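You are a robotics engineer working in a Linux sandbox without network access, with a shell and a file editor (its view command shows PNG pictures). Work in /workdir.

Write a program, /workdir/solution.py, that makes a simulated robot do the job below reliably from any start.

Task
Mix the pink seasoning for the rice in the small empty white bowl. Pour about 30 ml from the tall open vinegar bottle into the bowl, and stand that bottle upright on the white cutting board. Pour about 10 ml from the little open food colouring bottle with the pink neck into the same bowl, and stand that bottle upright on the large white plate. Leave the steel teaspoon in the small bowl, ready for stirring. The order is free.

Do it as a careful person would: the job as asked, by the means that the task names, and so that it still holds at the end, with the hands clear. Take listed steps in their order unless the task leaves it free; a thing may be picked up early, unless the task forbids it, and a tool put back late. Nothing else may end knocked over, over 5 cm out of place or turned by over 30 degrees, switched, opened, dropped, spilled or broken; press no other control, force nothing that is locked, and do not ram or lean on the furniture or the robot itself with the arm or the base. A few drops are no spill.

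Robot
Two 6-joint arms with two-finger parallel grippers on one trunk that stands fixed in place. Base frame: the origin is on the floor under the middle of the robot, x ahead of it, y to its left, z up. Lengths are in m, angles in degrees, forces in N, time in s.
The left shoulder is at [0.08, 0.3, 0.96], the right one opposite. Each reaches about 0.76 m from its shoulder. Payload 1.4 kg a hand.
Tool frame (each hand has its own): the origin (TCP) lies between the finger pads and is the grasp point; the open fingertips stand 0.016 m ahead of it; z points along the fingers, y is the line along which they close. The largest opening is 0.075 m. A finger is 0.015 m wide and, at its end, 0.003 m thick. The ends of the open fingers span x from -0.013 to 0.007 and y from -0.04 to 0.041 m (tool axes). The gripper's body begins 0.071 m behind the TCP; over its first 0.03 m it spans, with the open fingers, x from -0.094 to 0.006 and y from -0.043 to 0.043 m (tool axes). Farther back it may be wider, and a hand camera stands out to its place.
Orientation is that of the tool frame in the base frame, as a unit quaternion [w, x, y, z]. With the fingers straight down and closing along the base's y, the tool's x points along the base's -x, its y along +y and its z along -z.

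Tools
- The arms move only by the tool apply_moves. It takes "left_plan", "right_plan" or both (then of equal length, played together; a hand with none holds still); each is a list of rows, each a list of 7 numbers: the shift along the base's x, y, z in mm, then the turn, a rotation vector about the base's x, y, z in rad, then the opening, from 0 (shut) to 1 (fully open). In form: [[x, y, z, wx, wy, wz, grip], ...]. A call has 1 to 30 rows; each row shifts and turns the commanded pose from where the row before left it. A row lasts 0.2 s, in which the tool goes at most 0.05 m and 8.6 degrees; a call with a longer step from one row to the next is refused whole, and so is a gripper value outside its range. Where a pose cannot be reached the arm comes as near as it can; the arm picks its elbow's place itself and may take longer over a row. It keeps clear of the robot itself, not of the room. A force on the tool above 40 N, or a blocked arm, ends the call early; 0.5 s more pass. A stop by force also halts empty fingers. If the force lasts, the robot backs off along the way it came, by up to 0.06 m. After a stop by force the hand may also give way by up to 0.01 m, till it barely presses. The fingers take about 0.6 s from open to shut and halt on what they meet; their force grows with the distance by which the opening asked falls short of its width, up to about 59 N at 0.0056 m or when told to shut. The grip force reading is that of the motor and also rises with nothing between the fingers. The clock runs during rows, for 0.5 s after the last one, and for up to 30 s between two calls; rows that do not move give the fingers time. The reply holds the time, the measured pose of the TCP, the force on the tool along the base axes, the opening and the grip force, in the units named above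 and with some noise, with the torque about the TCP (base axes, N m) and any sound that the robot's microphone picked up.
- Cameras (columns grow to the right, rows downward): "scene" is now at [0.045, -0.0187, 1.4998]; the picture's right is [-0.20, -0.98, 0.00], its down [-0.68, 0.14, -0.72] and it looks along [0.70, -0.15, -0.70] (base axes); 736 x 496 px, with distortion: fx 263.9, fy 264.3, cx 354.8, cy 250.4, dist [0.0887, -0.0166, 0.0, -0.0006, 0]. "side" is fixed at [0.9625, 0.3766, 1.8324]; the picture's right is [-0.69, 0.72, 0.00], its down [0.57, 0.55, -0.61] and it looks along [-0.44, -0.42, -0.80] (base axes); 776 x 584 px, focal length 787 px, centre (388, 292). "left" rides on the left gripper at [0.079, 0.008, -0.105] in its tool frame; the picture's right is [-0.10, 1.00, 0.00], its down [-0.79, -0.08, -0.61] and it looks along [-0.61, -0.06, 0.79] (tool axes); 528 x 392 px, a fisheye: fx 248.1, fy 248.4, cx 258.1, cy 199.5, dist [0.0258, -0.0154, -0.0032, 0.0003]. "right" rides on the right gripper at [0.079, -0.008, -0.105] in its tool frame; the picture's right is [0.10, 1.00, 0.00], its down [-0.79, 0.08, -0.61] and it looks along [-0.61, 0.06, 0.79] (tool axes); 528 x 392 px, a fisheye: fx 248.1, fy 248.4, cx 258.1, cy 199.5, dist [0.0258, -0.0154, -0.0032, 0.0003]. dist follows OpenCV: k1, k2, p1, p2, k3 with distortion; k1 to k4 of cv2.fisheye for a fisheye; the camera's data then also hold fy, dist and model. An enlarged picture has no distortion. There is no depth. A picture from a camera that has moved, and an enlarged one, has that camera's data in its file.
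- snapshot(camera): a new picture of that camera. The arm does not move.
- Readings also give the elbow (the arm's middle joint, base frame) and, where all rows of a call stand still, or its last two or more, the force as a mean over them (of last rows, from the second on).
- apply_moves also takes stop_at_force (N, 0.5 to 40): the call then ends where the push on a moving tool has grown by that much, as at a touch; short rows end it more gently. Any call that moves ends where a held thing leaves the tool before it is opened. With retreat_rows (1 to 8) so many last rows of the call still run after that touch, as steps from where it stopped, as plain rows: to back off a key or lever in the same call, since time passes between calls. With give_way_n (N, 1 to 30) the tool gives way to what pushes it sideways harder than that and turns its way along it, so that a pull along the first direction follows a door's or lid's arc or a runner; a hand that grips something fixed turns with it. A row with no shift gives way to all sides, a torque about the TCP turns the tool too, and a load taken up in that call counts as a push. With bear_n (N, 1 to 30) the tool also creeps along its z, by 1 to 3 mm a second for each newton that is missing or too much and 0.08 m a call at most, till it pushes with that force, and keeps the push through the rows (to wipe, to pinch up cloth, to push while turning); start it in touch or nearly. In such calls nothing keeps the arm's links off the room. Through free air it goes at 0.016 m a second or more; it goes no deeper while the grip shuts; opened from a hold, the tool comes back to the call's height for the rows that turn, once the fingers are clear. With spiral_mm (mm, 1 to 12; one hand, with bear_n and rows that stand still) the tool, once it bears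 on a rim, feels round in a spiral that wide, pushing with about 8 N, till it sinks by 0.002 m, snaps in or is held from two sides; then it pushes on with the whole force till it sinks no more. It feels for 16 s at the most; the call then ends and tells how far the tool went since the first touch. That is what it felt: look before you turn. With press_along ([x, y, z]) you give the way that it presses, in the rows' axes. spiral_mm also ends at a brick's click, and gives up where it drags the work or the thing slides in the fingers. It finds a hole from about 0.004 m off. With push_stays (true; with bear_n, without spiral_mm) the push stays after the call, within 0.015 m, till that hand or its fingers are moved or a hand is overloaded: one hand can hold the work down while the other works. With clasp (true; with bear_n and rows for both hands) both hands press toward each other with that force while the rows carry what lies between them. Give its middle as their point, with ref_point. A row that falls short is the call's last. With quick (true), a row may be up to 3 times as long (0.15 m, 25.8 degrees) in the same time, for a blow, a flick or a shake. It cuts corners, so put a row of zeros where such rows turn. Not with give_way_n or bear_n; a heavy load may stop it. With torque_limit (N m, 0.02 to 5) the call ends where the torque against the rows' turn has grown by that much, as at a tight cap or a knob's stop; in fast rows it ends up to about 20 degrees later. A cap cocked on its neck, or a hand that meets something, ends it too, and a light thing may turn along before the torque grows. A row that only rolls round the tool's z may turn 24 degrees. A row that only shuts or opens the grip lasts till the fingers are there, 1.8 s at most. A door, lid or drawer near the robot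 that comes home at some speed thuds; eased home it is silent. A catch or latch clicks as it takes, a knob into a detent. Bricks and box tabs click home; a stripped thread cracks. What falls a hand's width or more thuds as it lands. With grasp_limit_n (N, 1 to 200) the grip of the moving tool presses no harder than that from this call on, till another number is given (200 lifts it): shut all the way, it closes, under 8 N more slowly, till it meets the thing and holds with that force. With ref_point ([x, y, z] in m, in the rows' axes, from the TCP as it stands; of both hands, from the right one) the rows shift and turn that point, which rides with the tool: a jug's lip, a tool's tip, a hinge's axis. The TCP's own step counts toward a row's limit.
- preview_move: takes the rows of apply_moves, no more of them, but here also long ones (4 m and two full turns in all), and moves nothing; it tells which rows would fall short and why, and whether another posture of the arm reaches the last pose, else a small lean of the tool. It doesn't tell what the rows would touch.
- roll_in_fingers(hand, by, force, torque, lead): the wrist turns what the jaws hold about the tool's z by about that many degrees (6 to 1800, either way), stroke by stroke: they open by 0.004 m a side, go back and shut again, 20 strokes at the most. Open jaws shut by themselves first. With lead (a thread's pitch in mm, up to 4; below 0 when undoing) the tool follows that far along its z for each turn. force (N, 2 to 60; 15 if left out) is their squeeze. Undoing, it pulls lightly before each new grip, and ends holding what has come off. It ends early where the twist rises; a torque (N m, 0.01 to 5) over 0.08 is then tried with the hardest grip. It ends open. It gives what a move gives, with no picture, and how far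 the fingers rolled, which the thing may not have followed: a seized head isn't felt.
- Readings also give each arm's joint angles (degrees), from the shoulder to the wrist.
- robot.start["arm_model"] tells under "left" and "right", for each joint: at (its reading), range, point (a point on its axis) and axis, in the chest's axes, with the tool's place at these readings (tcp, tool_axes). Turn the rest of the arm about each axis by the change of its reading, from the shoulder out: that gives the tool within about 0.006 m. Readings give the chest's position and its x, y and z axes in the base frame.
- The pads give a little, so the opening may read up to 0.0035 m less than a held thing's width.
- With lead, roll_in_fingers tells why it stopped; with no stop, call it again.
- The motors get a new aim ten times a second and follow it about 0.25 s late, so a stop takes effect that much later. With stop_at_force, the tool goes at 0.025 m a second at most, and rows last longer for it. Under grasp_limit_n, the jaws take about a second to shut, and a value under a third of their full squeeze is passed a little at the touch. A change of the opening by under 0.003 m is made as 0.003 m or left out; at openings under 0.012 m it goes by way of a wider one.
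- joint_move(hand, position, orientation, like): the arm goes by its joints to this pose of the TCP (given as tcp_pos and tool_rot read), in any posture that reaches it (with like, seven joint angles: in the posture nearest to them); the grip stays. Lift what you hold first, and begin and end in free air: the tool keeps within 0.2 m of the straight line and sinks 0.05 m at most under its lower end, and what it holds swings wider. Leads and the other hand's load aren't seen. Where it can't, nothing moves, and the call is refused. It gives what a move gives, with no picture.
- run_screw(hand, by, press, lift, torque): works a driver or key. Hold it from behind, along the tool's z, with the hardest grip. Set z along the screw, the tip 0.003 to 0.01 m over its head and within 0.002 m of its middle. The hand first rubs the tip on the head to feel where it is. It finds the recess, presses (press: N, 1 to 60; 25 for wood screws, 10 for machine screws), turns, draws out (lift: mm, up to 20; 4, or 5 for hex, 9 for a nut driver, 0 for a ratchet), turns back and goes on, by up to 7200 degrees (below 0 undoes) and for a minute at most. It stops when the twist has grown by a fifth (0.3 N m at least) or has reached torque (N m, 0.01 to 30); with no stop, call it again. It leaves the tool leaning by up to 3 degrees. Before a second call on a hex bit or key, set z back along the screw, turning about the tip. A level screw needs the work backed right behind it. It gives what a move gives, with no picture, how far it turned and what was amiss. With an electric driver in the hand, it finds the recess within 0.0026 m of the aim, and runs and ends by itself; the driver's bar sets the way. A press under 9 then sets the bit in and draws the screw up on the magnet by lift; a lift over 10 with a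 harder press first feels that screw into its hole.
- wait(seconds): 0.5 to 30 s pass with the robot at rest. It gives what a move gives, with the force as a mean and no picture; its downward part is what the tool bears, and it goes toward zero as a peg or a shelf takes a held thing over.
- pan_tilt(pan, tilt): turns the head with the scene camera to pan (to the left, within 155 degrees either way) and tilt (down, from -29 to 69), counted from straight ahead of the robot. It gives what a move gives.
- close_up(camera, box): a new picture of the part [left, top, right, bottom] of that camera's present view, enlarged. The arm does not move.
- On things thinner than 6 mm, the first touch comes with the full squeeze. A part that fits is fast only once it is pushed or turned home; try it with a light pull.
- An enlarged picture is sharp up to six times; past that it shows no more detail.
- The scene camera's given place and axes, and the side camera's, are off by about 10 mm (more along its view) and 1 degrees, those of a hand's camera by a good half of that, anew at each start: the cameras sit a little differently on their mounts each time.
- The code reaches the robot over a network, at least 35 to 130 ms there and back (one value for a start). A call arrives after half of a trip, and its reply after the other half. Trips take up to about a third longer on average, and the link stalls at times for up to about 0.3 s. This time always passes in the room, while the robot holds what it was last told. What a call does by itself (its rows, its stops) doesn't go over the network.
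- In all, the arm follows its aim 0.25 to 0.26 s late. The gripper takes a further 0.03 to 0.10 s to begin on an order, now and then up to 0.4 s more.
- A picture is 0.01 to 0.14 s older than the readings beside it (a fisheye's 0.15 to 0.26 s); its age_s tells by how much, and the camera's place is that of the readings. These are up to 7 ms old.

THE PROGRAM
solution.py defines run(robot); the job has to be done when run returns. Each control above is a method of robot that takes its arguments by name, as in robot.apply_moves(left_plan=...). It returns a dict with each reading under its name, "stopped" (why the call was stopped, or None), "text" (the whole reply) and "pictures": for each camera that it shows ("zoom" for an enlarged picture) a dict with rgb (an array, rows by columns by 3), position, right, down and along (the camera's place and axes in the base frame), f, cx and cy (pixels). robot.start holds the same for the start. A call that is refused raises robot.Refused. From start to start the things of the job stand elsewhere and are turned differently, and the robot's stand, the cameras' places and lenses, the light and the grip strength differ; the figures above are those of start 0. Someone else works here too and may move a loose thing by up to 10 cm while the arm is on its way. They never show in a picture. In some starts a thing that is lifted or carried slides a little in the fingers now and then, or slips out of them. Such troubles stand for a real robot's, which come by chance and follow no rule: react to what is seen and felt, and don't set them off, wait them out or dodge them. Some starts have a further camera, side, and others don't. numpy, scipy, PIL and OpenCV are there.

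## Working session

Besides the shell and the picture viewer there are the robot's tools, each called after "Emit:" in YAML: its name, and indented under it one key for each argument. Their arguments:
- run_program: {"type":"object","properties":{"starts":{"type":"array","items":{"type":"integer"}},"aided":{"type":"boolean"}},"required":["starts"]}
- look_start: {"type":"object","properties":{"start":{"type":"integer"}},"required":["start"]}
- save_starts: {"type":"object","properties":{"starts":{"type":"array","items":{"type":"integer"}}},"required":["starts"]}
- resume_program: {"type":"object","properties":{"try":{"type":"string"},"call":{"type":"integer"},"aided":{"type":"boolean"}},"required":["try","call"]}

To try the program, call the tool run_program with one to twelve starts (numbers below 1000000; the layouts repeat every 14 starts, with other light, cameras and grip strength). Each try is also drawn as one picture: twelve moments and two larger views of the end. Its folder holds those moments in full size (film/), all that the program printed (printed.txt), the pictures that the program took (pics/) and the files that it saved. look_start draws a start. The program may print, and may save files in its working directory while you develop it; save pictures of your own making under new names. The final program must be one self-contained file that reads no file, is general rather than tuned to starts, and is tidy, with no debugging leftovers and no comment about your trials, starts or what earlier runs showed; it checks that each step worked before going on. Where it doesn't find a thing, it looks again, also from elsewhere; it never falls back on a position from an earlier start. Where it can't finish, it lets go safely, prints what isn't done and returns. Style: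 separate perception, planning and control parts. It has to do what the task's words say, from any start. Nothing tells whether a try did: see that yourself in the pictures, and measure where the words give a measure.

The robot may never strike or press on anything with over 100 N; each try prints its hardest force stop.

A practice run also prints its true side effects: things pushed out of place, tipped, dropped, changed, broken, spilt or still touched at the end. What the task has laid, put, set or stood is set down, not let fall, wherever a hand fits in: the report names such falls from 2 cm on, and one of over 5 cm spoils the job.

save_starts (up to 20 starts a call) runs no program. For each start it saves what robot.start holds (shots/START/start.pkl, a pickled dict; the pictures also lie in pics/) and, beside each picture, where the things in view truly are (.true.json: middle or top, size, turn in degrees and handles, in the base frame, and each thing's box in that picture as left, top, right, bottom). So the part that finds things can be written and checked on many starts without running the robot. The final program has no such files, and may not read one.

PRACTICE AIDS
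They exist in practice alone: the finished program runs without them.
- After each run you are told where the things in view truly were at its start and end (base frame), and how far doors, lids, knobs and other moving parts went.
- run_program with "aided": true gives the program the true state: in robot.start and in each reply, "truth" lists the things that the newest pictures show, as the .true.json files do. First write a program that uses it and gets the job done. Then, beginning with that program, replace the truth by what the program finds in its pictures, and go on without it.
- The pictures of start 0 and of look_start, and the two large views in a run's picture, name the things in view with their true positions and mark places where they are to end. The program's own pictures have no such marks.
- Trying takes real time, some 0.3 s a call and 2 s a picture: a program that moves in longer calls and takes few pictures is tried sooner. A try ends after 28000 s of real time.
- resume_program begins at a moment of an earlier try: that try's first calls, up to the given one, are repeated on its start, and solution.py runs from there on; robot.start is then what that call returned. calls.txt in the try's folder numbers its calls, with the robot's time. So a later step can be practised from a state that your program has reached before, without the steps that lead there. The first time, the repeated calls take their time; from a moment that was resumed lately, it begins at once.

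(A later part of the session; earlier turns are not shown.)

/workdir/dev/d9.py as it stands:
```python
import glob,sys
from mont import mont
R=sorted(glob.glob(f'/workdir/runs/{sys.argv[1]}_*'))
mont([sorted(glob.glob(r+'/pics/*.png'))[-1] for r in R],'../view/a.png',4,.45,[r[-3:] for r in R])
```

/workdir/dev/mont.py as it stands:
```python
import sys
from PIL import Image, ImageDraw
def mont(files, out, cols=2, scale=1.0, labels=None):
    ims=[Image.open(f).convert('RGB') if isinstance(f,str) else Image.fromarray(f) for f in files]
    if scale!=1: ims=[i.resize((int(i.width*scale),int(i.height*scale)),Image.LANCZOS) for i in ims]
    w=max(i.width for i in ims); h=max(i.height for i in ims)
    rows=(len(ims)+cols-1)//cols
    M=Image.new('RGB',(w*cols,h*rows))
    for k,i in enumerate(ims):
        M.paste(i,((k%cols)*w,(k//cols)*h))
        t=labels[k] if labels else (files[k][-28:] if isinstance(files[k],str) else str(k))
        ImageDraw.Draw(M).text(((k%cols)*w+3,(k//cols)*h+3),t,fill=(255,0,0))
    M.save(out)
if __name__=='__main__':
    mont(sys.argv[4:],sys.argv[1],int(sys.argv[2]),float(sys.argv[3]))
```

```bash
cd /workdir; cat dev/parts/00_head.py; cat dev/parts/30_planning.py | sed -n 1,400p
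```

```text
"""Mix the pink rice seasoning: dose two bottles into the bowl, put them away, add the spoon.

Parts: the things, geometry, perception, planning, control and the job itself.
Lengths are in m, angles in degrees, volumes in ml. Poses are 4x4 matrices, and most functions
take whole stacks of them.
"""
from dataclasses import dataclass, replace
from typing import Callable

import cv2
import numpy as np
from numpy.linalg import inv, norm
from scipy.ndimage import gaussian_filter1d, map_coordinates
from scipy.spatial.transform import Rotation


class Setback(Exception):
    """A step did not work; the job looks again and repeats it."""


class GiveUp(Exception):
    """The job cannot be finished."""


# ======================================================================================
# The things
# ======================================================================================

COUNTER = 0.900
BOARD_SIZE, BOARD_TOP = np.array([0.264, 0.380]), 0.011
PLATE_RADIUS, PLATE_RIM, PLATE_FLAT, PLATE_TOP = 0.100, 0.019, 0.058, 0.006
BOWL_RADIUS, BOWL_RIM, BOWL_FLOOR = 0.0583, 0.059, 0.008
BOWL_INSIDE = np.array([(0.0, 0.0074), (0.016, 0.0075), (0.024, 0.0092), (0.0293, 0.0118), (0.034, 0.0146),
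                        (0.0375, 0.0173), (0.040, 0.0197), (0.0431, 0.0236), (0.0453, 0.0277),
                        (0.0486, 0.0345), (0.0520, 0.0470)])  # radius and height
BOWL_BENDS = ((0.0539, 0.0385, (0.28, 0.5)), (0.0422, 0.016, (0.56, 1.3)))  # outside: radius, height, slopes
DARK_FROM = 0.0015  # the pool looks fully dark only where it is deeper than this
SPOON_LENGTH = 0.140


@dataclass(frozen=True)
class Bottle:
    name: str
    radius: float
    height: float
    mouth: float          # radius of the lip
    ring: tuple           # radius and height of the coloured neck ring
    stripes: tuple        # heights of the label's two stripes
    absorbs: int          # the colour channel in which ring and stripes are dark
    weight: float         # N
    squeeze: float        # N
    grips: tuple          # TCP beyond the axis, TCP above the foot, pitch of the tool, cost
    dose: float
    per_degree: float     # ml that each further degree brings above the lip
    drains: float         # the part of that which runs out in one short pour
    goal: str


COLOURING = Bottle(
    "colouring", radius=0.0153, height=0.086, mouth=0.009, ring=(0.0105, 0.0672), stripes=(0.0168, 0.0417),
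    absorbs=1, weight=0.8, squeeze=40, dose=10.0, per_degree=1.5, drains=0.9, goal="plate",
    grips=((-0.003, 0.046, 33, 0), (-0.003, 0.044, 38, 0), (-0.004, 0.051, 29, 0.3), (-0.004, 0.057, 30, 1)))
VINEGAR = Bottle(
    "vinegar", radius=0.029, height=0.198, mouth=0.013, ring=(0.0142, 0.1815), stripes=(0.0326, 0.100),
    absorbs=2, weight=4.5, squeeze=200, dose=30.0, per_degree=22, drains=0.31, goal="board",
    grips=((0.005, 0.094, 16, 0), (0.005, 0.089, 23, 0), (0.001, 0.105, 8, 0.8)))

BOTTLES = {bottle.name: bottle for bottle in (COLOURING, VINEGAR)}
CAPS = {"pink cap": COLOURING, "yellow cap": VINEGAR}

# What a thing takes up, as upright rings in its own frame: x, height, ring radius, thickness.
BULK = {
    "vinegar": [(0, z, 0, t) for z, t in ((0.015, 0.032), (0.04, 0.031), (0.065, 0.031),
                                          (0.09, 0.031), (0.115, 0.030), (0.14, 0.024),
                                          (0.165, 0.018), (0.186, 0.018))],
    "colouring": [(0, z, 0, t) for z, t in ((0.009, 0.018), (0.03, 0.018), (0.05, 0.017),
                                            (0.068, 0.013), (0.079, 0.011))],
    "bowl": [(0, z, r, 0.005) for r, z in ((0.056, 0.057), (0.054, 0.047), (0.051, 0.036),
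                                           (0.047, 0.025), (0.040, 0.015), (0.030, 0.007))],
    "plate": [(0, 0.015, 0.096, 0.005), (0, 0.010, 0.084, 0.006), (0, 0.005, 0.071, 0.006)],
    "spoon": [(0.012, 0.002, 0, 0.012), (0.031, 0.002, 0, 0.013)]
             + [(x, 0.007, 0, 0.007) for x in (0.055, 0.075, 0.095, 0.115, 0.133)],
    "yellow cap": [(0, 0.008, 0.008, 0.010)],
    "pink cap": [(0, 0.008, 0.004, 0.010)],
}


# ======================================================================================
# Planning
# ======================================================================================

HEADINGS = np.arange(-180, 180, 7.5)
APPROACH_SLOPE = 32          # the hand comes down on a bottle this steeply
STATIONS = (0.13, 0.11, 0.06, 0.0)  # where it stops and looks on the way in
HOVER = 0.03                 # a held bottle starts and ends its travel this high
POUR_REST, POUR_READY = 60, 70  # tilts of a bottle: drawn back, and with the lip in its place
POUR_FIRST, POUR_END = 82, 95   # tilts between which a part-filled bottle begins to run
EXTRA_CARRY = 2.0            # cost of standing a bottle down and taking it up once more
SPOON_HOVER = 0.06


@dataclass
class Load:
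    """A thing in the hand, with its pose in the tool frame."""
    name: str
    hold: np.ndarray
    width: float
    opening: float  # how far the fingers open to take or leave it
    cost: float = 0.0
    secure: bool = True

    def tool_for(self, pose):
        return pose @ inv(self.hold)


@dataclass
class Pour:
    """A way to tip a bottle about its lip. Its fields may be arrays of candidates."""
    bottle: Bottle
    bowl: np.ndarray
    toward: float   # heading of the mouth
    twist: float    # 0 with the hand on top of the bottle
    above: float    # height of the lip over the rim
    dx: float       # the lip's offset from the middle of the bowl
    dy: float
    aside: tuple = (0, 0, 0)  # how far it draws back between pours

    def lip(self):
        return (shift(*place(self.bowl)) @ shift(self.dx, self.dy) @ turn(Z, self.toward)
                @ shift(-0.004, 0, BOWL_RIM + self.above))

    def pose(self, angle):
        lift = self.bottle.height * np.maximum(np.cos(np.radians(angle)) - 0.17, 0)
        back = np.clip((POUR_READY - angle) / (POUR_READY - POUR_REST), 0, 1)
        return (shift(*(back * part for part in self.aside)) @ self.lip() @ shift(z=lift) @ turn(Y, angle)
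                @ shift(-self.bottle.mouth, 0, -self.bottle.height) @ turn(Z, self.twist))


def bottle_loads(bottle):
    return [Load(bottle.name, inv(shift(beyond, 0, height) @ turn(Y, pitch) @ LEVEL_TOOL),
                 2 * bottle.radius, min(2 * bottle.radius + 0.028, OPENING), cost)
            for beyond, height, pitch, cost in bottle.grips]


def centred(hold, bottle):
    """The pose that a bottle takes when the fingers shut on it."""
    middle = hold @ shift(z=bottle.stripes[1])
    axis = middle[:3, 2]
    return stepped(middle, [0, -middle[1, 3], 0], np.cross(axis, axis * [1, 0, 1])) @ shift(z=-bottle.stripes[1])


def slip_between(a, b):
    """How far a thing has slid (m) and turned (degrees) in the fingers from one hold to another."""
    return norm(place(inv(a)) - place(inv(b))), tilt(inv(a) @ b)


def is_secure(hold, bottle):
    """Tells whether the fingers are well round the bottle, neither at its edge nor too deep."""
    beyond, _, height = place(inv(hold))
    pitch = tilt(hold) - 90
    return (-0.014 < beyond < 0.017 and abs(height - bottle.grips[0][1]) < 0.016 + 0.05 * bottle.height
            and abs(pitch - bottle.grips[0][2]) < 20)


def stand_off(stand, distance):
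    """The frame of a standing bottle, drawn back along the way that the hand comes in."""
    slope = np.radians(APPROACH_SLOPE)
    return stand @ shift(-np.cos(slope) * distance, 0, np.sin(slope) * distance)


def park_pose(hand):
    outward = turn(Z, 60 if hand == "left" else -60)
    return shift(*SHOULDER[hand]) @ outward @ shift(0.38, 0, 0.22) @ turn(Y, 12) @ LEVEL_TOOL


def cheapest(cost):
    index = np.unravel_index(np.argmin(cost), cost.shape)
    return cost[index], index


@dataclass
class Planner:
    """Chooses poses and routes for one hand among the things."""
    hand: str
    as_read: Callable  # from the hand's true poses to those that its joints have to take
    things: dict
    eye: np.ndarray    # where the scene camera is

    def without(self, *names):
        return replace(self, things={name: pose for name, pose in self.things.items() if name not in names})

    # ---- costs ----

    def arm_balls(self, joints, opening):
        parts = (FOREARM_BALLS, WRIST_BALLS, hand_balls(opening))
        centres = [carry(pose, balls[:, :3]) for pose, balls in zip(links(self.hand, joints), parts)]
        return np.concatenate(centres, -2), np.concatenate(parts)[:, 3]

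    def gap_to_things(self, centres, radii):
        x, y, z = np.moveaxis(centres.astype(np.float32), -1, 0)
        gap = np.full(x.shape, np.inf, np.float32)
        for name in self.things.keys() & BULK.keys():
            for along, height, ring, thickness in BULK[name]:
                cx, cy, cz = place(self.things[name] @ shift(along, 0, height)).tolist()
                out = np.sqrt((x - cx) ** 2 + (y - cy) ** 2) - ring
                np.minimum(gap, np.sqrt(out ** 2 + (z - cz) ** 2) - thickness, out=gap)
        return (gap - radii).min(-1)

    def gap_to_counter(self, centres, radii):
        ground = COUNTER + BOARD_TOP * on_board(self.things["board"], centres, -0.01)
        return (centres[..., 2] - ground - radii).min(-1)

    @staticmethod
    def load_balls(load, tools):
        balls = np.array([(x, 0, z, thickness) for x, z, _, thickness in BULK[load.name]])
        return carry(tools @ load.hold, balls[:, :3]), balls[:, 3]

    @staticmethod
    def tightness(gap, scale, least=0.0):
        return np.where(gap > least, 3 * np.exp(-np.maximum(gap, 0) / scale), np.inf)

    def cost(self, tools, opening, load=None, low_tips=False):
        """Cost of ways (..., step, 4, 4): it grows near obstacles and joint limits."""
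        joints, room = joints_for(self.hand, tools)
        room_as_read = joints_for(self.hand, self.as_read(tools))[1].min(-1)
        cost = self.tightness(room.min(-1), 7, least=2)
        cost[...] = (cost + 3 * np.exp(-np.maximum(room_as_read, -20) / 7)) / 2
        able = np.isfinite(cost)
        if able.any():
            centres, radii = self.arm_balls(joints[able], opening)
            gap = self.gap_to_things(centres, radii)
            if load:
                gap = np.minimum(gap, self.gap_to_things(*self.load_balls(load, tools[able])))
            solid = radii > (0.0085 if low_tips else 0)
            under = self.gap_to_counter(centres[..., solid, :], radii[solid])
            cost[able] += (self.tightness(gap.min(-1), 0.012, least=0.002)
                           + self.tightness(under.min(-1), 0.006))
        return cost

    # ---- bottles ----

    def stands(self, load, spots):
        """Poses (spot, heading) in which the hand takes or leaves a bottle, and their costs."""
        stands = shift(*np.transpose(spots))[:, None] @ turn(Z, HEADINGS)
        free = self.without(load.name)
        way_in = stand_off(stands[..., None, :, :], np.array([0, 0.03, 0.06, 0.095, STATIONS[0]]))
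        way_up = shift(z=HOVER) @ stands[..., None, :, :]
        cost = free.cost(load.tool_for(np.concatenate([way_in, way_up], -3)), load.opening)
        aslant = (HEADINGS - heading(spots - SHOULDER[self.hand])[:, None] + 180) % 360 - 180
        return stands, cost + 0.3 * (aslant / 60) ** 2

    def pick(self, load):
        stands, cost = self.stands(load, place(self.things[load.name])[None])
        cost, index = cheapest(cost)
        return cost + load.cost, stands[index]

    def goal_spots(self, bottle):
        """Spots on the bottle's board or plate, and what each costs for being off the middle."""
        if bottle.goal == "board":
            x, y = grid(np.arange(-0.09, 0.091, 0.01), np.arange(-0.14, 0.141, 0.02))
            to_edge, top = (BOARD_SIZE / 2 - np.abs(np.c_[x, y])).min(-1), BOARD_TOP
        else:
            x, y = grid(*[np.arange(-0.032, 0.033, 0.008)] * 2)
            to_edge, top = PLATE_FLAT - np.hypot(x, y), PLATE_TOP
        spots = carry(self.things[bottle.goal], np.stack([x, y, top + 0 * x], -1))
        cost = 3 * self.tightness(to_edge - bottle.radius, 0.012, least=0.01) + (np.hypot(x, y) / 0.12) ** 2
        return spots[np.isfinite(cost)], cost[np.isfinite(cost)]

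    def put(self, bottle, load):
        spots, edge = self.goal_spots(bottle)
        stands, cost = self.stands(load, spots)
        crowd = self.without(bottle.name, bottle.goal).gap_to_things(spots[:, None], bottle.radius)
        cost, index = cheapest(cost + (edge + self.tightness(crowd, 0.012, least=0.015))[:, None])
        return cost, stands[index]

    def put_for(self, other, bottle, load):
        """A free spot on the counter from which the other planner's hand can take the bottle up."""
        x, y = grid(np.arange(0.43, 0.65, 0.03), np.arange(-0.2, 0.3, 0.03))
        spots = np.stack([x, y, COUNTER + 0 * x], -1)
        gap = self.without(bottle.name).gap_to_things(spots[:, None] + [0, 0, 0.01], bottle.radius)
        free = (gap > 0.025) & ~on_board(self.things["board"], spots, -bottle.radius - 0.02)
        for name, radius in (("plate", PLATE_RADIUS), ("bowl", BOWL_RADIUS)):
            free &= apart(shift(x, y), self.things[name]) > radius + bottle.radius + 0.025
        if not free.any():
            return np.inf, None
        stands, cost = self.stands(load, spots[free])
        onward = other.stands(bottle_loads(bottle)[0], spots[free])[1].min(-1)
        cost, index = cheapest(cost + onward[:, None])
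        return cost, stands[index]

    def pour_cost(self, pour, load):
        angles = np.array([POUR_REST, 65, POUR_READY, 80, 88, POUR_END])
        return self.without(load.name).cost(load.tool_for(pour.pose(angles)), load.width, load)

    def pour(self, bottle, load):
        """A pour that keeps the hand off the bowl and the stream, and the pool in sight."""
        toward, twist, above, nearer = grid(HEADINGS, np.arange(-70, 71, 10),
                                            (0.03, 0.038, 0.046, 0.056), (0, 0.015))
        dx, dy, _ = circle(nearer, 0, heading(SHOULDER[self.hand] - place(self.things["bowl"]))).T
        choices = toward, twist, above, dx, dy
        pours = Pour(bottle, self.things["bowl"], *(values[:, None] for values in choices))
        cost = self.pour_cost(pours, load)
        able = np.flatnonzero(np.isfinite(cost))
        cost[able] += self.tightness(self.gap_to_stream(bottle, load, twist[able]), 0.004, least=0.006)
        cost[able] += self.pool_hidden(load.tool_for(pours.pose(POUR_REST)[able, 0]), load) ** 2
        cost += 40 * (above - 0.03) + 50 * nearer + (twist / 70) ** 4
        cost, index = cheapest(cost)
        pour = Pour(bottle, self.things["bowl"], *(values[index] for values in choices))
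        return cost, replace(pour, aside=self.drawn_back(pour, load))

    @staticmethod
    def gap_to_stream(bottle, load, twist):
        """How far beside the stream the edge of the lower finger passes the bottle's mouth."""
        edge = carry(inv(load.hold), FINGER_EDGE)
        beyond_axis = np.interp(bottle.height, edge[:, 2], edge[:, 0])
        angle = np.radians(np.abs(twist))
        return bottle.radius * np.cos(angle) - beyond_axis * np.sin(angle)

    def drawn_back(self, pour, load):
        """How far the bottle draws back between pours, to leave the pool in full view."""
        asides = np.array(grid(*[np.arange(-0.06, 0.061, 0.015)] * 2, (0, 0.02, 0.04)))
        pours = replace(pour, aside=asides[..., None])
        cost = self.pour_cost(pours, load) + 200 * (asides ** 2).sum(0)
        cost += 6 * self.pool_hidden(load.tool_for(pours.pose(POUR_REST)[:, 0]), load)
        return asides[:, np.argmin(cost)]

    def pool_hidden(self, tools, load):
        """The part of the pool's edge that arm and bottle hide from the scene camera."""
        arm = self.arm_balls(joints_for(self.hand, tools)[0], load.width)
        held = self.load_balls(load, tools)
        centres, radii = np.concatenate([arm[0], held[0]], -2), np.concatenate([arm[1], held[1]])
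        bowl = place(self.things["bowl"])
        sights = bowl + circle(0.038, 0.017, heading(bowl - self.eye) + np.arange(-110, 111, 10)) - self.eye
        offsets = centres - self.eye
        along = offsets @ (sights / norm(sights, axis=-1, keepdims=True)).T
        aside = (offsets ** 2).sum(-1, keepdims=True) - along ** 2
        return (aside < (radii[:, None] + 0.004) ** 2).any(-2).mean(-1)

    # ---- spoon ----

    def lay(self, load):
        """The spoon's pose in the bowl: scoop on the floor, handle just over the rim."""
        toward, slope, roll = grid(HEADINGS, (41, 46, 52, 58), np.arange(-45, 46, 15))
        poses = (shift(*place(self.things["bowl"])) @ turn(Z, toward) @ shift(-0.014, 0, BOWL_FLOOR + 0.004)
                 @ turn(Y, -slope) @ turn(X, roll) @ shift(z=-0.008))
        tools = load.tool_for(shift(z=np.array([0, 0.03, SPOON_HOVER])) @ poses[:, None])
        cost = self.without("spoon").cost(tools, 0.02) + (slope - 40) * 0.04 + (roll / 40) ** 2
        cost, index = cheapest(cost)
        return cost, poses[index]

    def take_spoon(self):
        """A grip on the handle, fingertips on the counter, with which the spoon can be laid."""
        options = []
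        for along, toward, pitch in zip(*grid((0.072, 0.095, 0.112), (0, 180), np.arange(46, 111, 8))):
            lean = np.arange(-30, 31, 6)
            grips = (shift(along) @ turn(X, lean) @ turn(Z, toward) @ turn(Y, pitch) @ LEVEL_TOOL
                     @ shift(z=-0.016))
            tools = shift(z=np.array([0, 0.03, SPOON_HOVER])) @ (self.things["spoon"] @ grips)[:, None]
            for opening, narrow in ((0.036, 0), (0.024, 1.5)):
                cost, index = cheapest(self.without("spoon").cost(tools, opening, low_tips=True) + (lean / 12) ** 2)
                cost += narrow + ((pitch - 80) / 50) ** 2 + ((along - 0.095) / 0.018) ** 2
                options.append((cost, Load("spoon", inv(grips[index]), 0.008, opening)))
        best = np.inf, None
        for cost, load in sorted(options, key=lambda option: option[0]):
            if cost < best[0]:
                best = min(best, (cost + self.lay(load)[0], load), key=lambda option: option[0])
        return best

    def spoon_lookouts(self, load, camera):
        """Poses near the grip, in the spoon's frame, from which the hand's camera sees the whole spoon.

        The shiny handle may look like the counter from one of them, and stand out from the next.
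        """
        along, up = np.arange(-0.06, 0.061, 0.01), np.array([[0.085], [0.11], [SPOON_HOVER], [0.135]])
        poses = load.tool_for(shift(along, 0, up))
        ends = carry(inv(poses), place(shift(np.array([-0.02, SPOON_LENGTH + 0.02]))))
        cut_off = ~camera.shows(camera.pixels(ends)).all(-1)
        cost = self.without("spoon").cost((self.things["spoon"] @ poses)[:, :, None], load.opening, low_tips=True)
        cost += 6 * cut_off + 300 * along ** 2
        return [poses[k, cost[k].argmin()] for k in range(len(up)) if np.isfinite(cost[k].min())]

    def lookouts(self):
        """Poses from which the hand's camera looks down on the counter, the easiest first."""
        x, y = grid((0.46, 0.58), np.arange(-0.3, 0.31, 0.15))
        toward, pitch, height = grid(HEADINGS, (75, 90), (0.12, 0.17))
        tools = (shift(x, y, COUNTER)[:, None] @ turn(Z, toward) @ shift(0.03, 0, height)
                 @ turn(Y, pitch) @ LEVEL_TOOL)
        cost = self.cost(tools[:, :, None], OPENING)
        return [tools[k, cost[k].argmin()] for k in np.argsort(cost.min(1)) if cost[k].min() < 2]

    # ---- travel ----

    def route(self, start, goal, opening, load=None):
        """Joint angles from start to goal, by way of poses above, nearer the shoulder or beside them."""
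        for asides in (((0,), (0,)), ((0,), (-0.1, 0.1)), ((-0.1, 0.1), (0,)), ((-0.1, 0.1), (-0.1, 0.1))):
            cost, corners = self.best_route((start, goal), asides, opening, load)
            if np.isfinite(cost):
                return corners
        raise Setback(f"no free way for the {self.hand} arm")

    def best_route(self, poses, asides, opening, load):
        ends, vias = [], []
        for end, aside in zip(poses, asides):
            back, aside, up = grid((0, 0.08, 0.16), aside, (0, 0.04, 0.08, 0.13, 0.19))
            detours = carry(turn(Z, heading(place(end) - SHOULDER[self.hand])), place(shift(-back, aside, up)))
            joints, room = joints_for(self.hand, np.concatenate([[end], shift(*detours.T) @ end]))
            ends.append(joints[0])
            vias.append(joints[room > min(room[0], 3) - 1e-6])
        first, second = grid(range(len(vias[0])), range(len(vias[1])))
        corners = np.stack(np.broadcast_arrays(ends[0], vias[0][first], vias[1][second], ends[1]), 1)
        legs = [corners[:, [k]] + (corners[:, [k + 1]] - corners[:, [k]]) * np.linspace(0, 1, count)[:, None]
                for k, count in enumerate((6, 24, 6))]
        joints = np.concatenate(legs, 1)
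        free = self.without(load.name) if load else self
        centres, radii = free.arm_balls(joints, opening)
        tools = links(self.hand, joints)[2]
        gap = np.minimum(free.gap_to_things(centres, radii), free.gap_to_counter(centres, radii))
        cost = np.abs(np.diff(corners, axis=1)).max(-1).sum(-1) / 100
        if load:
            held = self.load_balls(load, tools)
            gap = np.minimum(gap, np.minimum(free.gap_to_things(*held), free.gap_to_counter(*held)))
            cost += np.maximum(tilt(tools @ load.hold).max(-1) - POUR_REST - 5, 0) * 0.3 * (load.name in BOTTLES)
        least = min(gap[0, 0], gap[0, -1], 0.008) - 0.004
        cost += 3 * self.tightness(gap.min(-1), 0.015, least) + 6 * np.exp(-np.maximum(gap, 0) / 0.02).mean(-1)
        cost, index = cheapest(cost)
        return cost, corners[index]


@dataclass
class Errand:
    """One grip on a bottle: which hand takes it, how, and whether that hand is to pour."""
    cost: float
    hand: str
    load: Load
    stand: np.ndarray
    pours: bool


def plan_errand(planners, bottle, to_pour):
    """The next grip on a bottle. Where one hand cannot do all, it passes the bottle on."""
    options = []
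    for hand, planner in planners.items():
        for load in bottle_loads(bottle):
            rest = min(planner.put(bottle, load)[0], 2 * EXTRA_CARRY if to_pour else np.inf)
            rest += planner.pour(bottle, load)[0] if to_pour else 0
            options.append((hand, load, *planner.pick(load), rest))
    errands = []
    for hand, load, cost, stand, rest in options:
        passed_on = 2 * EXTRA_CARRY + min(option[-1] for option in options if option[0] != hand)
        errands.append(Errand(cost + min(rest, passed_on), hand, load, stand, to_pour and rest <= passed_on))
    return min(errands, key=lambda errand: errand.cost)


class Dosing:
    """Keeps count of what a bottle has given, and chooses the tilt of each short pour."""

    def __init__(self, bottle):
        self.bottle, self.before, self.poured = bottle, None, 0.0
        self.closed = False  # once it is, what the bowl gains is not from this bottle
        self.angles = dict.fromkeys(HANDS, POUR_FIRST)  # the hands do not feel a tilt alike

    @property
    def on_target(self):
        return self.poured > 0.93 * self.bottle.dose

    @property
    def near_enough(self):
        """Too little is missing to take the bottle up again."""
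        return self.poured > 0.85 * self.bottle.dose

    def note(self, volume):
        """Takes in the bowl's content, and gives how much it has gained."""
        self.before = volume if self.before is None else self.before
        gain, self.poured = volume - self.before - self.poured, volume - self.before
        return max(gain, 0)

    def advance(self, hand, gain):
        """Sets the next tilt from what the last pour has yielded."""
        bottle = self.bottle
        wanted = np.clip(0.6 * (bottle.dose - self.poured), 0.12 * bottle.dose, 0.3 * bottle.dose)
        self.angles[hand] += (gain + (wanted - gain) / bottle.drains) / bottle.per_degree

    def back_off(self, hand, degrees):
        """The tilt is no longer sure by this much."""
        self.angles[hand] = max(self.angles[hand] - degrees, POUR_FIRST)
```

```bash
cd /workdir; cat dev/parts/50_job.py
```

```text
# ======================================================================================
# The job
# ======================================================================================

MOST_TRIES, MOST_POURS = 12, 30


class Job:
    def __init__(self, robot):
        self.link = Link(robot)
        self.arms = {hand: Arm(self.link, hand) for hand in HANDS}
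        self.cameras = {}
        self.scene = Scene(self.link)
        self.dosings = {name: Dosing(bottle) for name, bottle in BOTTLES.items()}
        self.finished = set()

    def run(self):
        try:
            self.persist(self.get_ready)
            for bottle in (COLOURING, VINEGAR):
                self.persist(self.serve, bottle)
            self.persist(self.add_spoon)
            for bottle in (COLOURING, VINEGAR):
                if not self.scene.on_goal(bottle):
                    self.finished.remove(bottle.name)
                    self.persist(self.serve, bottle)
        except Exception as reason:  # whatever ends the job, nothing is left hanging in a hand
            print(f"Giving up: {reason!r}")
            self.let_go_of_everything()
        self.report()

    def persist(self, step, *arguments):
        """Repeats a step until it finds its work done."""
        for _ in range(MOST_TRIES):
            try:
                if step(*arguments):
                    return
            except Setback as setback:
                print(f"Trying again: {setback}")
        raise GiveUp(f"{step.__name__} did not work")

    def report(self):
        def tell(done, what):
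            print(f"{'Done' if done else 'NOT done'}: {what}")

        for name, bottle in BOTTLES.items():
            dosing = self.dosings[name]
            tell(dosing.near_enough, f"{dosing.poured:.1f} of {bottle.dose:.0f} ml {name} poured")
            tell(name in self.finished, f"{name} bottle on the {bottle.goal}")
        tell("spoon" in self.finished, "spoon in the bowl")

    # ---- getting about and looking ----

    def planner(self, arm):
        return Planner(arm.hand, arm.as_read, self.scene.for_hand(arm.hand), place(self.scene.wide.pose))

    def holder(self):
        return next((arm for arm in self.arms.values() if arm.load), None)

    def other(self, arm):
        return next(other for other in self.arms.values() if other is not arm)

    def go(self, arm, goal):
        corners = self.planner(arm).route(arm.aim, goal, max(arm.width(), 0.01), arm.load)
        arm.travel(corners, STEADY if arm.load else BRISK)

    def park(self):
        for arm in self.arms.values():
            if norm(place(arm.aim) - place(park_pose(arm.hand))) > 0.05:
                self.go(arm, park_pose(arm.hand))

    def get_ready(self):
        """Takes the hands out of the view, and calibrates their cameras on the fingertips."""
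        for hand, arm in self.arms.items():
            arm.move(shift(z=max(COUNTER + 0.115 - arm.aim[2, 3], 0)) @ arm.aim, BRISK)
            arm.travel(joints_for(hand, np.array([arm.aim, park_pose(hand)]))[0], BRISK)
        for hand, arm in self.arms.items():
            camera = self.cameras[hand] = HandCamera(self.link, arm)
            for aside in (0, 15, -15):
                arm.move(park_pose(hand) @ turn(X, aside))
                views, widths = [], []
                for width in (OPENING, 0.03):
                    arm.set_fingers(width)
                    self.link.wait(0.5)
                    views.append(camera.look_at_fingertips())
                    widths.append(arm.width())
                if camera.calibrate(views, widths):
                    break
        self.scene.turn_head(*HEAD_POSES[0])
        return True

    def survey(self, *needed):
        """Parks the arms and finds the things anew; the needed ones from elsewhere too, if it must."""
        self.park()
        held = self.holder().load.name if self.holder() else None
        names = [name for name in CLEAR if name != held]
        needed = [name for name in names if name in ("board", "plate", "bowl", *needed)]
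        unseen = self.scene.update(self.scene.overview(), names)
        missing = [name for name in needed if name in unseen]
        if missing:
            for head in (*HEAD_POSES[1:], HEAD_POSES[0]):
                self.scene.turn_head(*head)
                missing = missing and self.scene.update(self.scene.overview(), missing)
        if missing and not held and "board" in self.scene.things:
            missing = self.search_by_hand(missing)
        if missing:
            raise Setback(f"not found: {', '.join(missing)}")

    def search_by_hand(self, missing):
        for hand, arm in self.arms.items():
            for lookout in self.planner(arm).lookouts():
                if missing:
                    self.go(arm, lookout)
                    view = self.cameras[hand].room_view()[0]
                    view.pose = inv(self.scene.offset(hand)) @ view.pose
                    missing = self.scene.update(view, missing, area_round(lookout, 0.13))
            self.park()
        return missing

    # ---- bottles ----

    def serve(self, bottle):
        """Takes a bottle through one grip: pours its dose if that is still due, and stands it down."""
        self.survey(*BOTTLES)
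        dosing, arm = self.dosings[bottle.name], self.holder()
        if arm and arm.load.name != bottle.name:
            self.put(arm)
            return False
        if not dosing.closed:
            self.scene.bowl_in_full_view()
            dosing.note(self.measure_pool(dosing))
        pours = not dosing.near_enough
        if not (arm or pours) and self.scene.on_goal(bottle):
            dosing.closed = True
            self.finished.add(bottle.name)
            return True
        if not arm:
            planners = {hand: self.planner(arm) for hand, arm in self.arms.items()}
            errand = plan_errand(planners, bottle, pours)
            if not np.isfinite(errand.cost):
                return self.clear_away(VINEGAR if bottle is COLOURING else COLOURING, planners)
            arm = self.pick(errand)
            if pours and not errand.pours:
                self.put(arm, taker=self.other(arm))
                return False
        if pours:
            self.dose(arm, bottle, dosing)
        self.put(arm, taker=None if dosing.near_enough else arm)
        return False

    def clear_away(self, bottle, planners):
        """Stands a bottle that is in the way on its goal."""
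        errand = plan_errand(planners, bottle, to_pour=False)
        if not np.isfinite(errand.cost) or self.scene.on_goal(bottle):
            raise Setback("no grip can be reached")
        self.put(self.pick(errand))
        return False

    def pick(self, errand):
        """Comes in on a bottle, correcting the aim by the hand's camera, and lifts it."""
        arm, load, stand = self.arms[errand.hand], errand.load, errand.stand
        bottle, camera = BOTTLES[load.name], self.cameras[errand.hand]
        arm.set_fingers(load.opening, grasp_limit_n=200)
        self.go(arm, load.tool_for(stand_off(stand, STATIONS[0])))
        try:
            for distance in STATIONS:
                arm.move(load.tool_for(stand_off(stand, distance)), STEADY if distance else GENTLE)
                arm.settle()
                stand = self.sight(arm, bottle, stand, first=distance == STATIONS[0])
            arm.move(load.tool_for(stand), GENTLE)
            load.hold = centred(inv(arm.pose()) @ stand, bottle)
            arm.set_fingers(0, grasp_limit_n=bottle.squeeze)
            self.link.wait(0.5)
            if abs(arm.width() - load.width) > 0.006:
                raise Setback(f"the fingers have missed the {bottle.name} bottle")
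            arm.load = load
            arm.bear(bottle.weight)
            arm.move(shift(z=HOVER) @ arm.aim, GENTLE)
            arm.settle()
            load.hold = camera.bottle(bottle, load.hold, held=True)
        except Setback:
            if arm.holds():
                arm.lower_to_touch(load.tool_for(stand))
                arm.unload()
            self.let_go(arm, load, stand)
            raise
        if not is_secure(load.hold, bottle):
            self.set_down(arm, stand)
            raise Setback(f"the {bottle.name} bottle has slid in the fingers")
        return arm

    def sight(self, arm, bottle, stand, first):
        """Where a standing bottle is for this hand. It also shows how the hand is truly turned."""
        seen = self.cameras[arm.hand].bottle(bottle, inv(arm.pose()) @ stand, False, 0.045 if first else 0.02)
        if not first and apart(arm.pose() @ seen @ shift(z=bottle.stripes[1]), stand) > 0.018:
            raise Setback(f"the {bottle.name} bottle has been moved")
        arm.learn(place(seen), stand[2, 3], seen[:3, 2])
        found = shift(*place(arm.pose() @ seen)) @ turn(Z, heading(stand[:3, 0]))
        self.scene.agree(arm.hand, bottle.name, found)
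        return found

    def check_hold(self, arm):
        """Looks at how a bottle sits in the fingers. Tells whether it has slipped, and goes by the new hold."""
        load, bottle = arm.load, BOTTLES[arm.load.name]
        if not arm.holds():
            raise Setback(f"the {load.name} bottle has slipped out of the fingers")
        try:
            hold = self.cameras[arm.hand].bottle(bottle, load.hold, held=True)
        except Setback:
            load.secure = False
            return False
        slid, turned = slip_between(load.hold, hold)
        load.secure = is_secure(hold, bottle)
        if slid < 0.003 and turned < 1.2:
            return False
        load.hold = hold
        return True

    def dose(self, arm, bottle, dosing):
        """Pours in short goes and measures the pool after each. Ends early if it needs a new grip."""
        load, planner, pour = arm.load, self.planner(arm), None
        for _ in range(MOST_POURS):
            if dosing.on_target or not load.secure:
                return
            if dosing.angles[arm.hand] > POUR_END + 5:
                raise GiveUp(f"no more {bottle.name} comes out")
            if pour and np.isfinite(planner.pour_cost(pour, load)):
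                self.tip(arm, pour, dosing.angles[arm.hand])
                dosing.advance(arm.hand, dosing.note(self.measure_pool(dosing)))
            else:
                cost, pour = planner.pour(bottle, load)
                if not np.isfinite(cost):
                    return
                self.scene.check_unmoved("bowl")
                self.go(arm, load.tool_for(pour.pose(POUR_REST)))
                dosing.note(self.measure_pool(dosing))
                self.tip(arm, pour, POUR_READY)
                dosing.back_off(arm.hand, 3.5)
            if self.check_hold(arm):
                dosing.back_off(arm.hand, 0.7)

    @staticmethod
    def tip(arm, pour, angle):
        """Tips the bottle over the bowl to the angle for a moment, and back to rest."""
        def sweep(start, end, pace):
            return paced(lambda t: arm.load.tool_for(pour.pose(start + (end - start) * t)), pace)

        try:
            arm.follow(np.concatenate([sweep(POUR_REST, angle - 5, (0.08, 14)), sweep(angle - 5, angle, (0.03, 5))]))
            arm.trim()
        finally:
            arm.follow(sweep(min(tilt(arm.aim @ arm.load.hold), angle), POUR_REST, (0.10, 20)))

    def measure_pool(self, dosing):
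        """The bowl's content. After a change or a doubtful look, it lets the liquid settle and looks again."""
        known = (dosing.before or 0) + dosing.poured
        for look in range(4):
            volume = self.scene.pool()
            if volume is not None and (abs(volume - known) < 1 or look and volume > 0.7 * known - 6):
                return volume
            self.link.wait(1.5)
        raise Setback("the pool in the bowl is not in clear view")

    def put(self, arm, taker=None):
        """Stands the bottle on its goal, or on the counter for an arm to take it up again."""
        load, planner = arm.load, self.planner(arm)
        bottle = BOTTLES[load.name]
        for next_arm in (taker, None if taker else self.other(arm)):
            cost, stand = (planner.put_for(self.planner(next_arm), bottle, load) if next_arm
                           else planner.put(bottle, load))
            if np.isfinite(cost):
                break
        else:
            raise Setback(f"no place for the {bottle.name} bottle can be reached")
        self.go(arm, load.tool_for(shift(z=HOVER) @ stand))
        arm.settle()
        if not next_arm:
            self.scene.check_unmoved(bottle.goal)
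        if self.check_hold(arm):
            return self.put(arm, taker)
        self.set_down(arm, stand)

    def set_down(self, arm, stand):
        """Lowers the bottle until it stands, and lets go only if it is upright."""
        load = arm.load
        for _ in range(3):
            if not arm.lower_to_touch(load.tool_for(stand)):
                raise Setback(f"the {load.name} bottle meets no ground")
            arm.unload()
            self.check_hold(arm)
            if tilt(arm.pose() @ load.hold) < 6:
                break
            arm.move(load.tool_for(shift(z=0.01) @ stand), GENTLE, weight=BOTTLES[load.name].weight)
            arm.settle()
        self.scene.things[load.name] = inv(self.scene.offset(arm.hand)) @ stand
        self.let_go(arm, load, stand)

    @staticmethod
    def let_go(arm, load, stand):
        """Opens the fingers and draws the hand back from a standing bottle."""
        arm.load = None
        arm.set_fingers(load.opening, grasp_limit_n=200)
        away = place(stand_off(stand, STATIONS[0])) - place(stand)
        still_to_go = 1 - min(apart(arm.aim, load.tool_for(stand)) / norm(away[:2]), 1)
        arm.move(shift(*away * still_to_go) @ arm.aim, weight=0.0)

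    # ---- spoon ----

    def add_spoon(self):
        arm = self.holder()
        self.survey()
        if not (arm and arm.holds()):
            if self.scene.spoon_in_bowl():
                self.finished.add("spoon")
                return True
            self.survey("spoon")
            arm = self.take_spoon()
        self.lay_spoon(arm)
        return False

    def take_spoon(self):
        options = [(*self.planner(arm).take_spoon(), arm) for arm in self.arms.values()]
        cost, load, arm = min(options, key=lambda option: option[0])
        if not np.isfinite(cost):
            raise Setback("no grip on the spoon can be reached")
        planner = self.planner(arm)
        spoon, lookouts = planner.things["spoon"], planner.spoon_lookouts(load, self.cameras[arm.hand].wide)
        arm.set_fingers(load.opening, grasp_limit_n=200)
        self.go(arm, spoon @ lookouts[0])
        try:
            for _ in range(2):  # the first touch tells the counter's height, which sharpens the second look
                spoon = self.sight_spoon(arm, spoon, lookouts)
                arm.move(shift(z=0.03) @ load.tool_for(spoon))
                arm.settle()
                if not arm.lower_to_touch(load.tool_for(spoon)):
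                    raise Setback("the fingertips meet no counter")
                tips = place(shift(-0.003, np.array([-0.5, 0.5]) * arm.width(), 0.016))
                lowest = tips[carry(arm.pose(), tips)[:, 2].argmin()]
                if abs(carry(arm.pose(), lowest[None])[0, 2] - COUNTER) > 0.03:
                    raise Setback("the fingertips have met something else than the counter")
                arm.learn(lowest, COUNTER)
            arm.set_fingers(0)
            self.link.wait(0.5)
            load.hold, arm.load = inv(arm.pose()) @ spoon, load
        finally:
            arm.move(shift(z=SPOON_HOVER) @ load.tool_for(spoon), GENTLE)
        if not arm.holds():
            raise Setback("the fingers have missed the spoon")
        return arm

    def sight_spoon(self, arm, expected, lookouts):
        for lookout in lookouts:
            arm.move(expected @ lookout)
            arm.settle()
            spoon = self.cameras[arm.hand].spoon(expected)
            if spoon is not None:
                self.scene.agree(arm.hand, "spoon", spoon)
                return spoon
        raise Setback("the spoon is not where it was")

    def lay_spoon(self, arm):
        cost, pose = self.planner(arm).lay(arm.load)
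        if not np.isfinite(cost):
            raise Setback("the bowl cannot be reached with the spoon")
        self.bring_spoon(arm, pose)
        self.scene.check_unmoved("bowl")
        self.release_spoon(arm, pose)

    def bring_spoon(self, arm, pose):
        self.go(arm, shift(z=SPOON_HOVER) @ arm.load.tool_for(pose))
        arm.settle()

    def release_spoon(self, arm, pose):
        if not arm.holds():
            raise Setback("the spoon has slipped out of the fingers")
        arm.move(shift(z=0.02) @ arm.load.tool_for(pose))
        arm.settle()
        arm.move(shift(z=-0.002) @ arm.load.tool_for(pose), GENTLE)
        arm.load = None
        self.scene.things["spoon"] = inv(self.scene.offset(arm.hand)) @ pose
        arm.set_fingers(0.024)
        arm.move(shift(z=SPOON_HOVER) @ arm.aim, GENTLE)

    # ---- when the job cannot be finished ----

    def let_go_of_everything(self):
        """Puts what is held back on the counter, and takes the hands away."""
        for _ in range(3):
            try:
                arm = self.holder()
                if arm and arm.holds():
                    self.put_back(arm)
                return self.park()
            except Exception as trouble:
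                print(f"While letting go: {trouble!r}")

    def put_back(self, arm):
        if arm.load.name in BOTTLES:
            self.put(arm, taker=arm)
        else:
            pose = self.planner(arm).things["spoon"]
            self.bring_spoon(arm, pose)
            self.release_spoon(arm, pose)


def run(robot):
    Job(robot).run()
```

```bash
cd /workdir; grep -n "def \|^class " dev/parts/20_perception.py; sed -n '/^def pool_/,/^class /p' dev/parts/20_perception.py | head -120; cat dev/f3.py; ls runs | tail -30
```

```text
5:class View:
8:    def __init__(self, picture, pose=None):
16:    def given_pose(picture):
22:    def pixels(self, points):
36:    def shows(self, pixels):
39:    def sample(self, image, points):
44:    def box_round(self, points):
52:def joined(views, focal=900.0):
70:def brightness(view):
74:def tint(view, absorbed):
80:def best_of(matches):
84:def blurred(image, cells):
88:class PlanView:
91:    def __init__(self, view, z, area, margin, cell):
99:    def of(self, image):
102:    def best_match(self, evidence, parts, turns=(0,)):
125:class Lines:
136:    def arcs(radius, z, degrees, *look):
140:def trace(view, images, lines, pose, reach):
167:def nudged(pose, change):
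172:def robust_fit(misses, values, noise, outlier):
183:def fit_lines(view, images, lines_at, start, spread, reaches, expected=None):
197:        def misses(values):
213:def area_round(pose, reach):
217:def middle_of(name, pose):
221:def rim_lines(radius, z):
225:def board_lines():
237:def outline(name, eye, pose):
247:def whiteness(view, name):
253:def fit_outline(view, name, pose, spread, reaches):
260:def on_counter(view, name, pose):
268:def find_outline(view, name, area):
286:def find_ring(view, bottle, area, foot):
297:def find_cap(view, bottle, area, hidden):
304:def spoon_parts():
317:def covered(view, things):
328:def find_spoon(view, area, hidden, turns=range(0, 360, 6)):
341:def refit_outline(view, name, pose, free=False):
348:def pool_covered(view, bowl):
360:def volume_up_to(level):
365:def pool_volume(view, bowl):
383:    def misses(values):
394:def fingertips(views):
408:def camera_mount(views, widths, nominal):
416:    def misses(values):
423:def fingers_in(view, opening):
434:def bottle_lines(bottle, eye, pose):
453:def find_bottle(view, bottle, expected, held):
492:class Scene:
495:    def __init__(self, link):
502:    def turn_head(self, pan, down):
506:    def offset(self, hand):
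510:    def for_hand(self, hand):
513:    def agree(self, hand, name, pose):
526:    def match_sighting(self, name):
531:    def support(self, pose):
539:    def on_goal(self, bottle):
542:    def enlarge(self, points):
545:    def overview(self):
550:    def find(self, view, name, area):
561:    def update(self, view, names, area=WORK_AREA):
573:    def view_of(self, name):
577:    def check_unmoved(self, name):
584:    def bowl_in_full_view(self):
591:    def pool(self):
599:    def spoon_in_bowl(self):
604:class HandCamera:
607:    def __init__(self, link, arm):
612:    def look(self, points=None):
619:    def look_at_fingertips(self):
622:    def calibrate(self, views, widths):
627:    def room_view(self, points=None):
632:    def bottle(self, bottle, expected, held, margin=0.02):
642:    def spoon(self, expected):
def pool_covered(view, bowl):
    """The part of the dark pool's middle in which something bright is seen."""
    level, green = 0.02, view.rgb[..., 1]
    x, y = grid(*[np.arange(-0.032, 0.0321, 0.001)] * 2)
    points = place(shift(x, y, level))[np.hypot(x, y) < 0.032]
    eye = carry(inv(bowl), place(view.pose)[None])[0]
    at_rim = points + (eye - points) * (BOWL_RIM - level) / (eye[2] - level)
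    in_sight = points[norm(at_rim[:, :2], axis=-1) < BOWL_RADIUS - 0.008]
    wall = np.median(view.sample(green, carry(bowl, circle(*BOWL_INSIDE[-1], ROUND))))
    return (view.sample(green, carry(bowl, in_sight)) > 0.45 * wall).mean()


def volume_up_to(level):
    z = np.linspace(BOWL_INSIDE[0, 1], level, 400)
    return 1e6 * np.pi * (np.interp(z[1:], *BOWL_INSIDE.T[::-1]) ** 2 * np.diff(z)).sum()


def pool_volume(view, bowl):
    """The coloured liquid in the bowl, from how far it reaches up the far and side walls. None if unclear."""
    angles = heading(place(bowl) - place(view.pose)) + np.arange(-110, 111, 4)
    radii = np.arange(0.008, BOWL_INSIDE[-1, 0], 0.0001)
    walls = circle(radii, np.interp(radii, *BOWL_INSIDE.T), angles[:, None])
    green = gaussian_filter1d(view.sample(view.rgb[..., 1], carry(bowl, walls)), 2, axis=1)
    profile = np.median(green, 0) / np.percentile(green, 85)
    if profile[:40].mean() > 0.5:
        return 0.0
    near = np.abs(radii - radii[np.argmax(profile > 0.5)]) < 0.004
    shores = []
    for line in green[:, near]:
        steepest = (line[10:] - line[:-10]).argmax() + 5
        darkest = line[:steepest].argmin()
        dry = line[steepest:steepest + 30].max()
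        shores.append(radii[near][darkest + np.argmax(line[darkest:] > 0.9 * line[darkest] + 0.1 * dry)])
    across = circle(1, 0, angles)[:, :2]

    def misses(values):
        return np.median(shores) + 0.01 * values[0] + 0.0005 * across @ values[1:] - shores

    values = robust_fit(misses, np.zeros(3), 0.001, 0.0015)
    if profile.max() < 0.5 or (np.abs(misses(values)) < 0.001).mean() < 0.4:
        return None
    return volume_up_to(np.interp(np.median(shores) + 0.01 * values[0], *BOWL_INSIDE.T) + DARK_FROM)


# ---- the things, as a hand camera sees them; poses are in the tool frame ----

def fingertips(views):
    """Pixels of both fingertips in each of two pictures that differ only in the opening."""
    first, second = (blurred(brightness(view), 1) for view in views)
    change = first - second - np.median(first - second)
    tips = []
    for darker in (-change, change):
        mask = (darker > 0.3 * np.percentile(darker, 98)).astype(np.uint8)
        mask = cv2.morphologyEx(mask, cv2.MORPH_OPEN, np.ones((3, 3), np.uint8))
        _, labels, stats, _ = cv2.connectedComponentsWithStats(mask)
        parts = sorted((top, k) for k, (_, top, _, _, size) in enumerate(stats) if k and size > mask.size / 300)
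        tips += sorted((np.nonzero(labels[top:top + 5] == k)[1].mean(), top) for top, k in parts[:2])
    return np.array(tips, float)


def camera_mount(views, widths, nominal):
    """Where the camera truly sits on the hand, from where it sees the fingertips. None if unclear."""
    seen = fingertips(views)
    tips = np.array([(0.006, side * (width / 2 + 0.0017), 0.0155) for width in widths for side in (-1, 1)])
    spread = np.array([0.007, 0.007, 0.007, 0.7, 0.7, 0.7])
    if seen.shape != (4, 2):
        return None

    def misses(values):
        return (View(views[0].picture, nudged(nominal, values * spread)).pixels(tips) - seen).ravel()

    values = robust_fit(misses, np.zeros(6), 1.0, 100)
    return nudged(nominal, values * spread) if np.abs(misses(values)).max() < 3 and norm(values) < 5 else None


def fingers_in(view, opening):
    """Where in the picture the fingers are."""
    mask = np.zeros(view.rgb.shape[:2], np.uint8)
    x, out, z = np.array([(0.008, -0.002, 0.018), (0.008, 0.006, 0.018), (0.008, -0.002, -0.05),
                          (0.008, 0.03, -0.05), (-0.09, -0.002, -0.05), (-0.05, -0.002, -0.03)]).T
    for side in (1, -1):
        pixels = view.pixels(place(shift(x, side * (opening / 2 + out), z)))
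        cv2.fillConvexPoly(mask, cv2.convexHull(pixels.astype(np.int32)), 1)
    return cv2.dilate(mask, np.ones((int(0.04 * view.focal[0]) | 1,) * 2, np.uint8))


def bottle_lines(bottle, eye, pose):
    """Arcs of the label's two stripes and the neck ring, and the stripes' ends at the outline.

    They are given about the middle of the upper stripe, which is near where the bottle is gripped.
    Where the palm may hide the near side of the ring, its far side is taken.
    """
    local = carry(inv(pose), eye[None])[0]
    low, ring = np.subtract((bottle.stripes[0], bottle.ring[1]), bottle.stripes[1])
    span = np.degrees(np.arccos(min(bottle.radius / norm(local[:2]), 0.9))) * np.array([-1, 1])
    facing = heading(local) + np.linspace(*(0.85 * span), 24)
    sight = place(pose @ shift(z=ring)) - eye
    behind_palm = sight[0] < 0 and eye[2] - sight[2] * eye[0] / sight[0] < -0.045
    arcs = [Lines.arcs(bottle.radius, z, facing, 0.003, 0.03) for z in (low, 0)]
    arcs.append(Lines.arcs(bottle.ring[0], ring, facing + 180 * behind_palm, 0.003, 0.03))
    ends = [Lines(circle(bottle.radius - 0.0014, z, heading(local) + span), np.array([(0, 0, 1), (0, 0, -1)]))
            for z in (low, 0)]
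    return arcs + 4 * ends


def find_bottle(view, bottle, expected, held):
    """How well a bottle's two clearest arcs are seen near where it is expected, and its pose."""
    expected, eye = expected @ shift(z=bottle.stripes[1]), place(view.pose)
    per_mm = 0.001 * view.focal[0] / norm(place(expected) - eye)
    colour = blurred(tint(view, bottle.absorbs), 0.5 * per_mm)
    thin = cv2.morphologyEx(colour, cv2.MORPH_TOPHAT, np.ones((int(9 * per_mm) | 1,) * 2, np.uint8))
    evidence = blurred(np.tanh(np.maximum(thin - 0.02, 0) / 0.08), 0.8 * per_mm)
    if held:
        x, z, pitch = grid(np.arange(-0.021, 0.022, 0.003), np.arange(-0.05, 0.051, 0.002), np.arange(-36, 37, 2))
        changes, spread = shift(x, 0, z) @ turn(Y, pitch), (0.012, 0.003, 0.03, 2, 15, 0)
    else:
        x, y, z, roll = grid(np.arange(-0.056, 0.057, 0.008), np.arange(-0.06, 0.061, 0.004),
                             np.arange(-0.044, 0.045, 0.002), (-4, 0, 4))
        changes, spread = shift(x, y, z) @ turn(X, roll), (0.03, 0.03, 0.03, 3, 3, 0)
    score = np.exp(-(norm(place(changes), axis=-1) / 0.1) ** 2 - (tilt(changes) / 80) ** 2)
from rl import *
from PIL import Image
def V_(pp):
    p=dict(pp[0]); p['rgb']=cv2.imdecode(p['rgb'],1); return View(p,pp[1])
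def rec(r): return pickle.load(open(f'/workdir/runs/{r}/rec.pkl','rb'))
def wall(v,hold,r,z,phi): 
    pts=carry(hold,circle(r,z[:,None],phi)); return np.stack([v.sample(v.rgb[...,c],pts) for c in range(3)],-1)
def down(hold,pose): return heading((pose@hold)[2,:3]*-1)
def sheet(tiles,n,out='../view/a.png'):
    tiles=[np.pad(t,((2,2),(2,2),(0,0))) for t in tiles]; tiles+=[tiles[0]*0]*(-len(tiles)%n)
    Image.fromarray(np.concatenate([np.concatenate(tiles[i:i+n],1) for i in range(0,len(tiles),n)],0)).save(out)
if __name__=='__main__':
  tiles=[]
  for r in sys.argv[1:]:
    R=rec(r)
    for B in BOTTLES: print(r,B,' '.join(f"{x['read']:.1f}:{x['pools'][0][3] or 0:.1f}/{x['pools'][1][3] or 0:.1f}" for x in R if x['B']==B))
    row=[]
    for x in R:
        if x['B']!='colouring': continue
        col=[]
        for t,hold,pose,views in x['hand']:
            z=np.arange(.040,.072,.0002); u=np.ascontiguousarray(wall(V_(views[0]),hold,.0139,z,down(hold,pose)+np.arange(-75,76,1.5)).astype(np.uint8))
            u[::25,::8]=(0,255,0); cv2.putText(u,f"{t} {x['pools'][1][3] or 0:.1f}",(2,154),0,.4,(0,0,255),1); col.append(u)
        if len(col)==2: row.append(np.concatenate(col))
    tiles+=row[:15]+[row[0]*0]*(15-len(row))
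  sheet(tiles,15)
033_start238
034_start225
034_start226
034_start239
034_start240
034_start241
034_start242
034_start243
034_start244
034_start245
034_start246
034_start247
034_start248
035_start221
035_start232
035_start247
036_start239
036_start247
037_start227
037_start228
037_start229
037_start230
037_start231
037_start232
037_start234
037_start235
037_start236
037_start239
037_start240
037_start247
```

```bash
cd /workdir/dev; python3 d9.py 034; ls -la ../view/a.png
```

```text
-rw-r--r-- 1 agent agent 1051634 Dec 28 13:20 ../view/a.png
```

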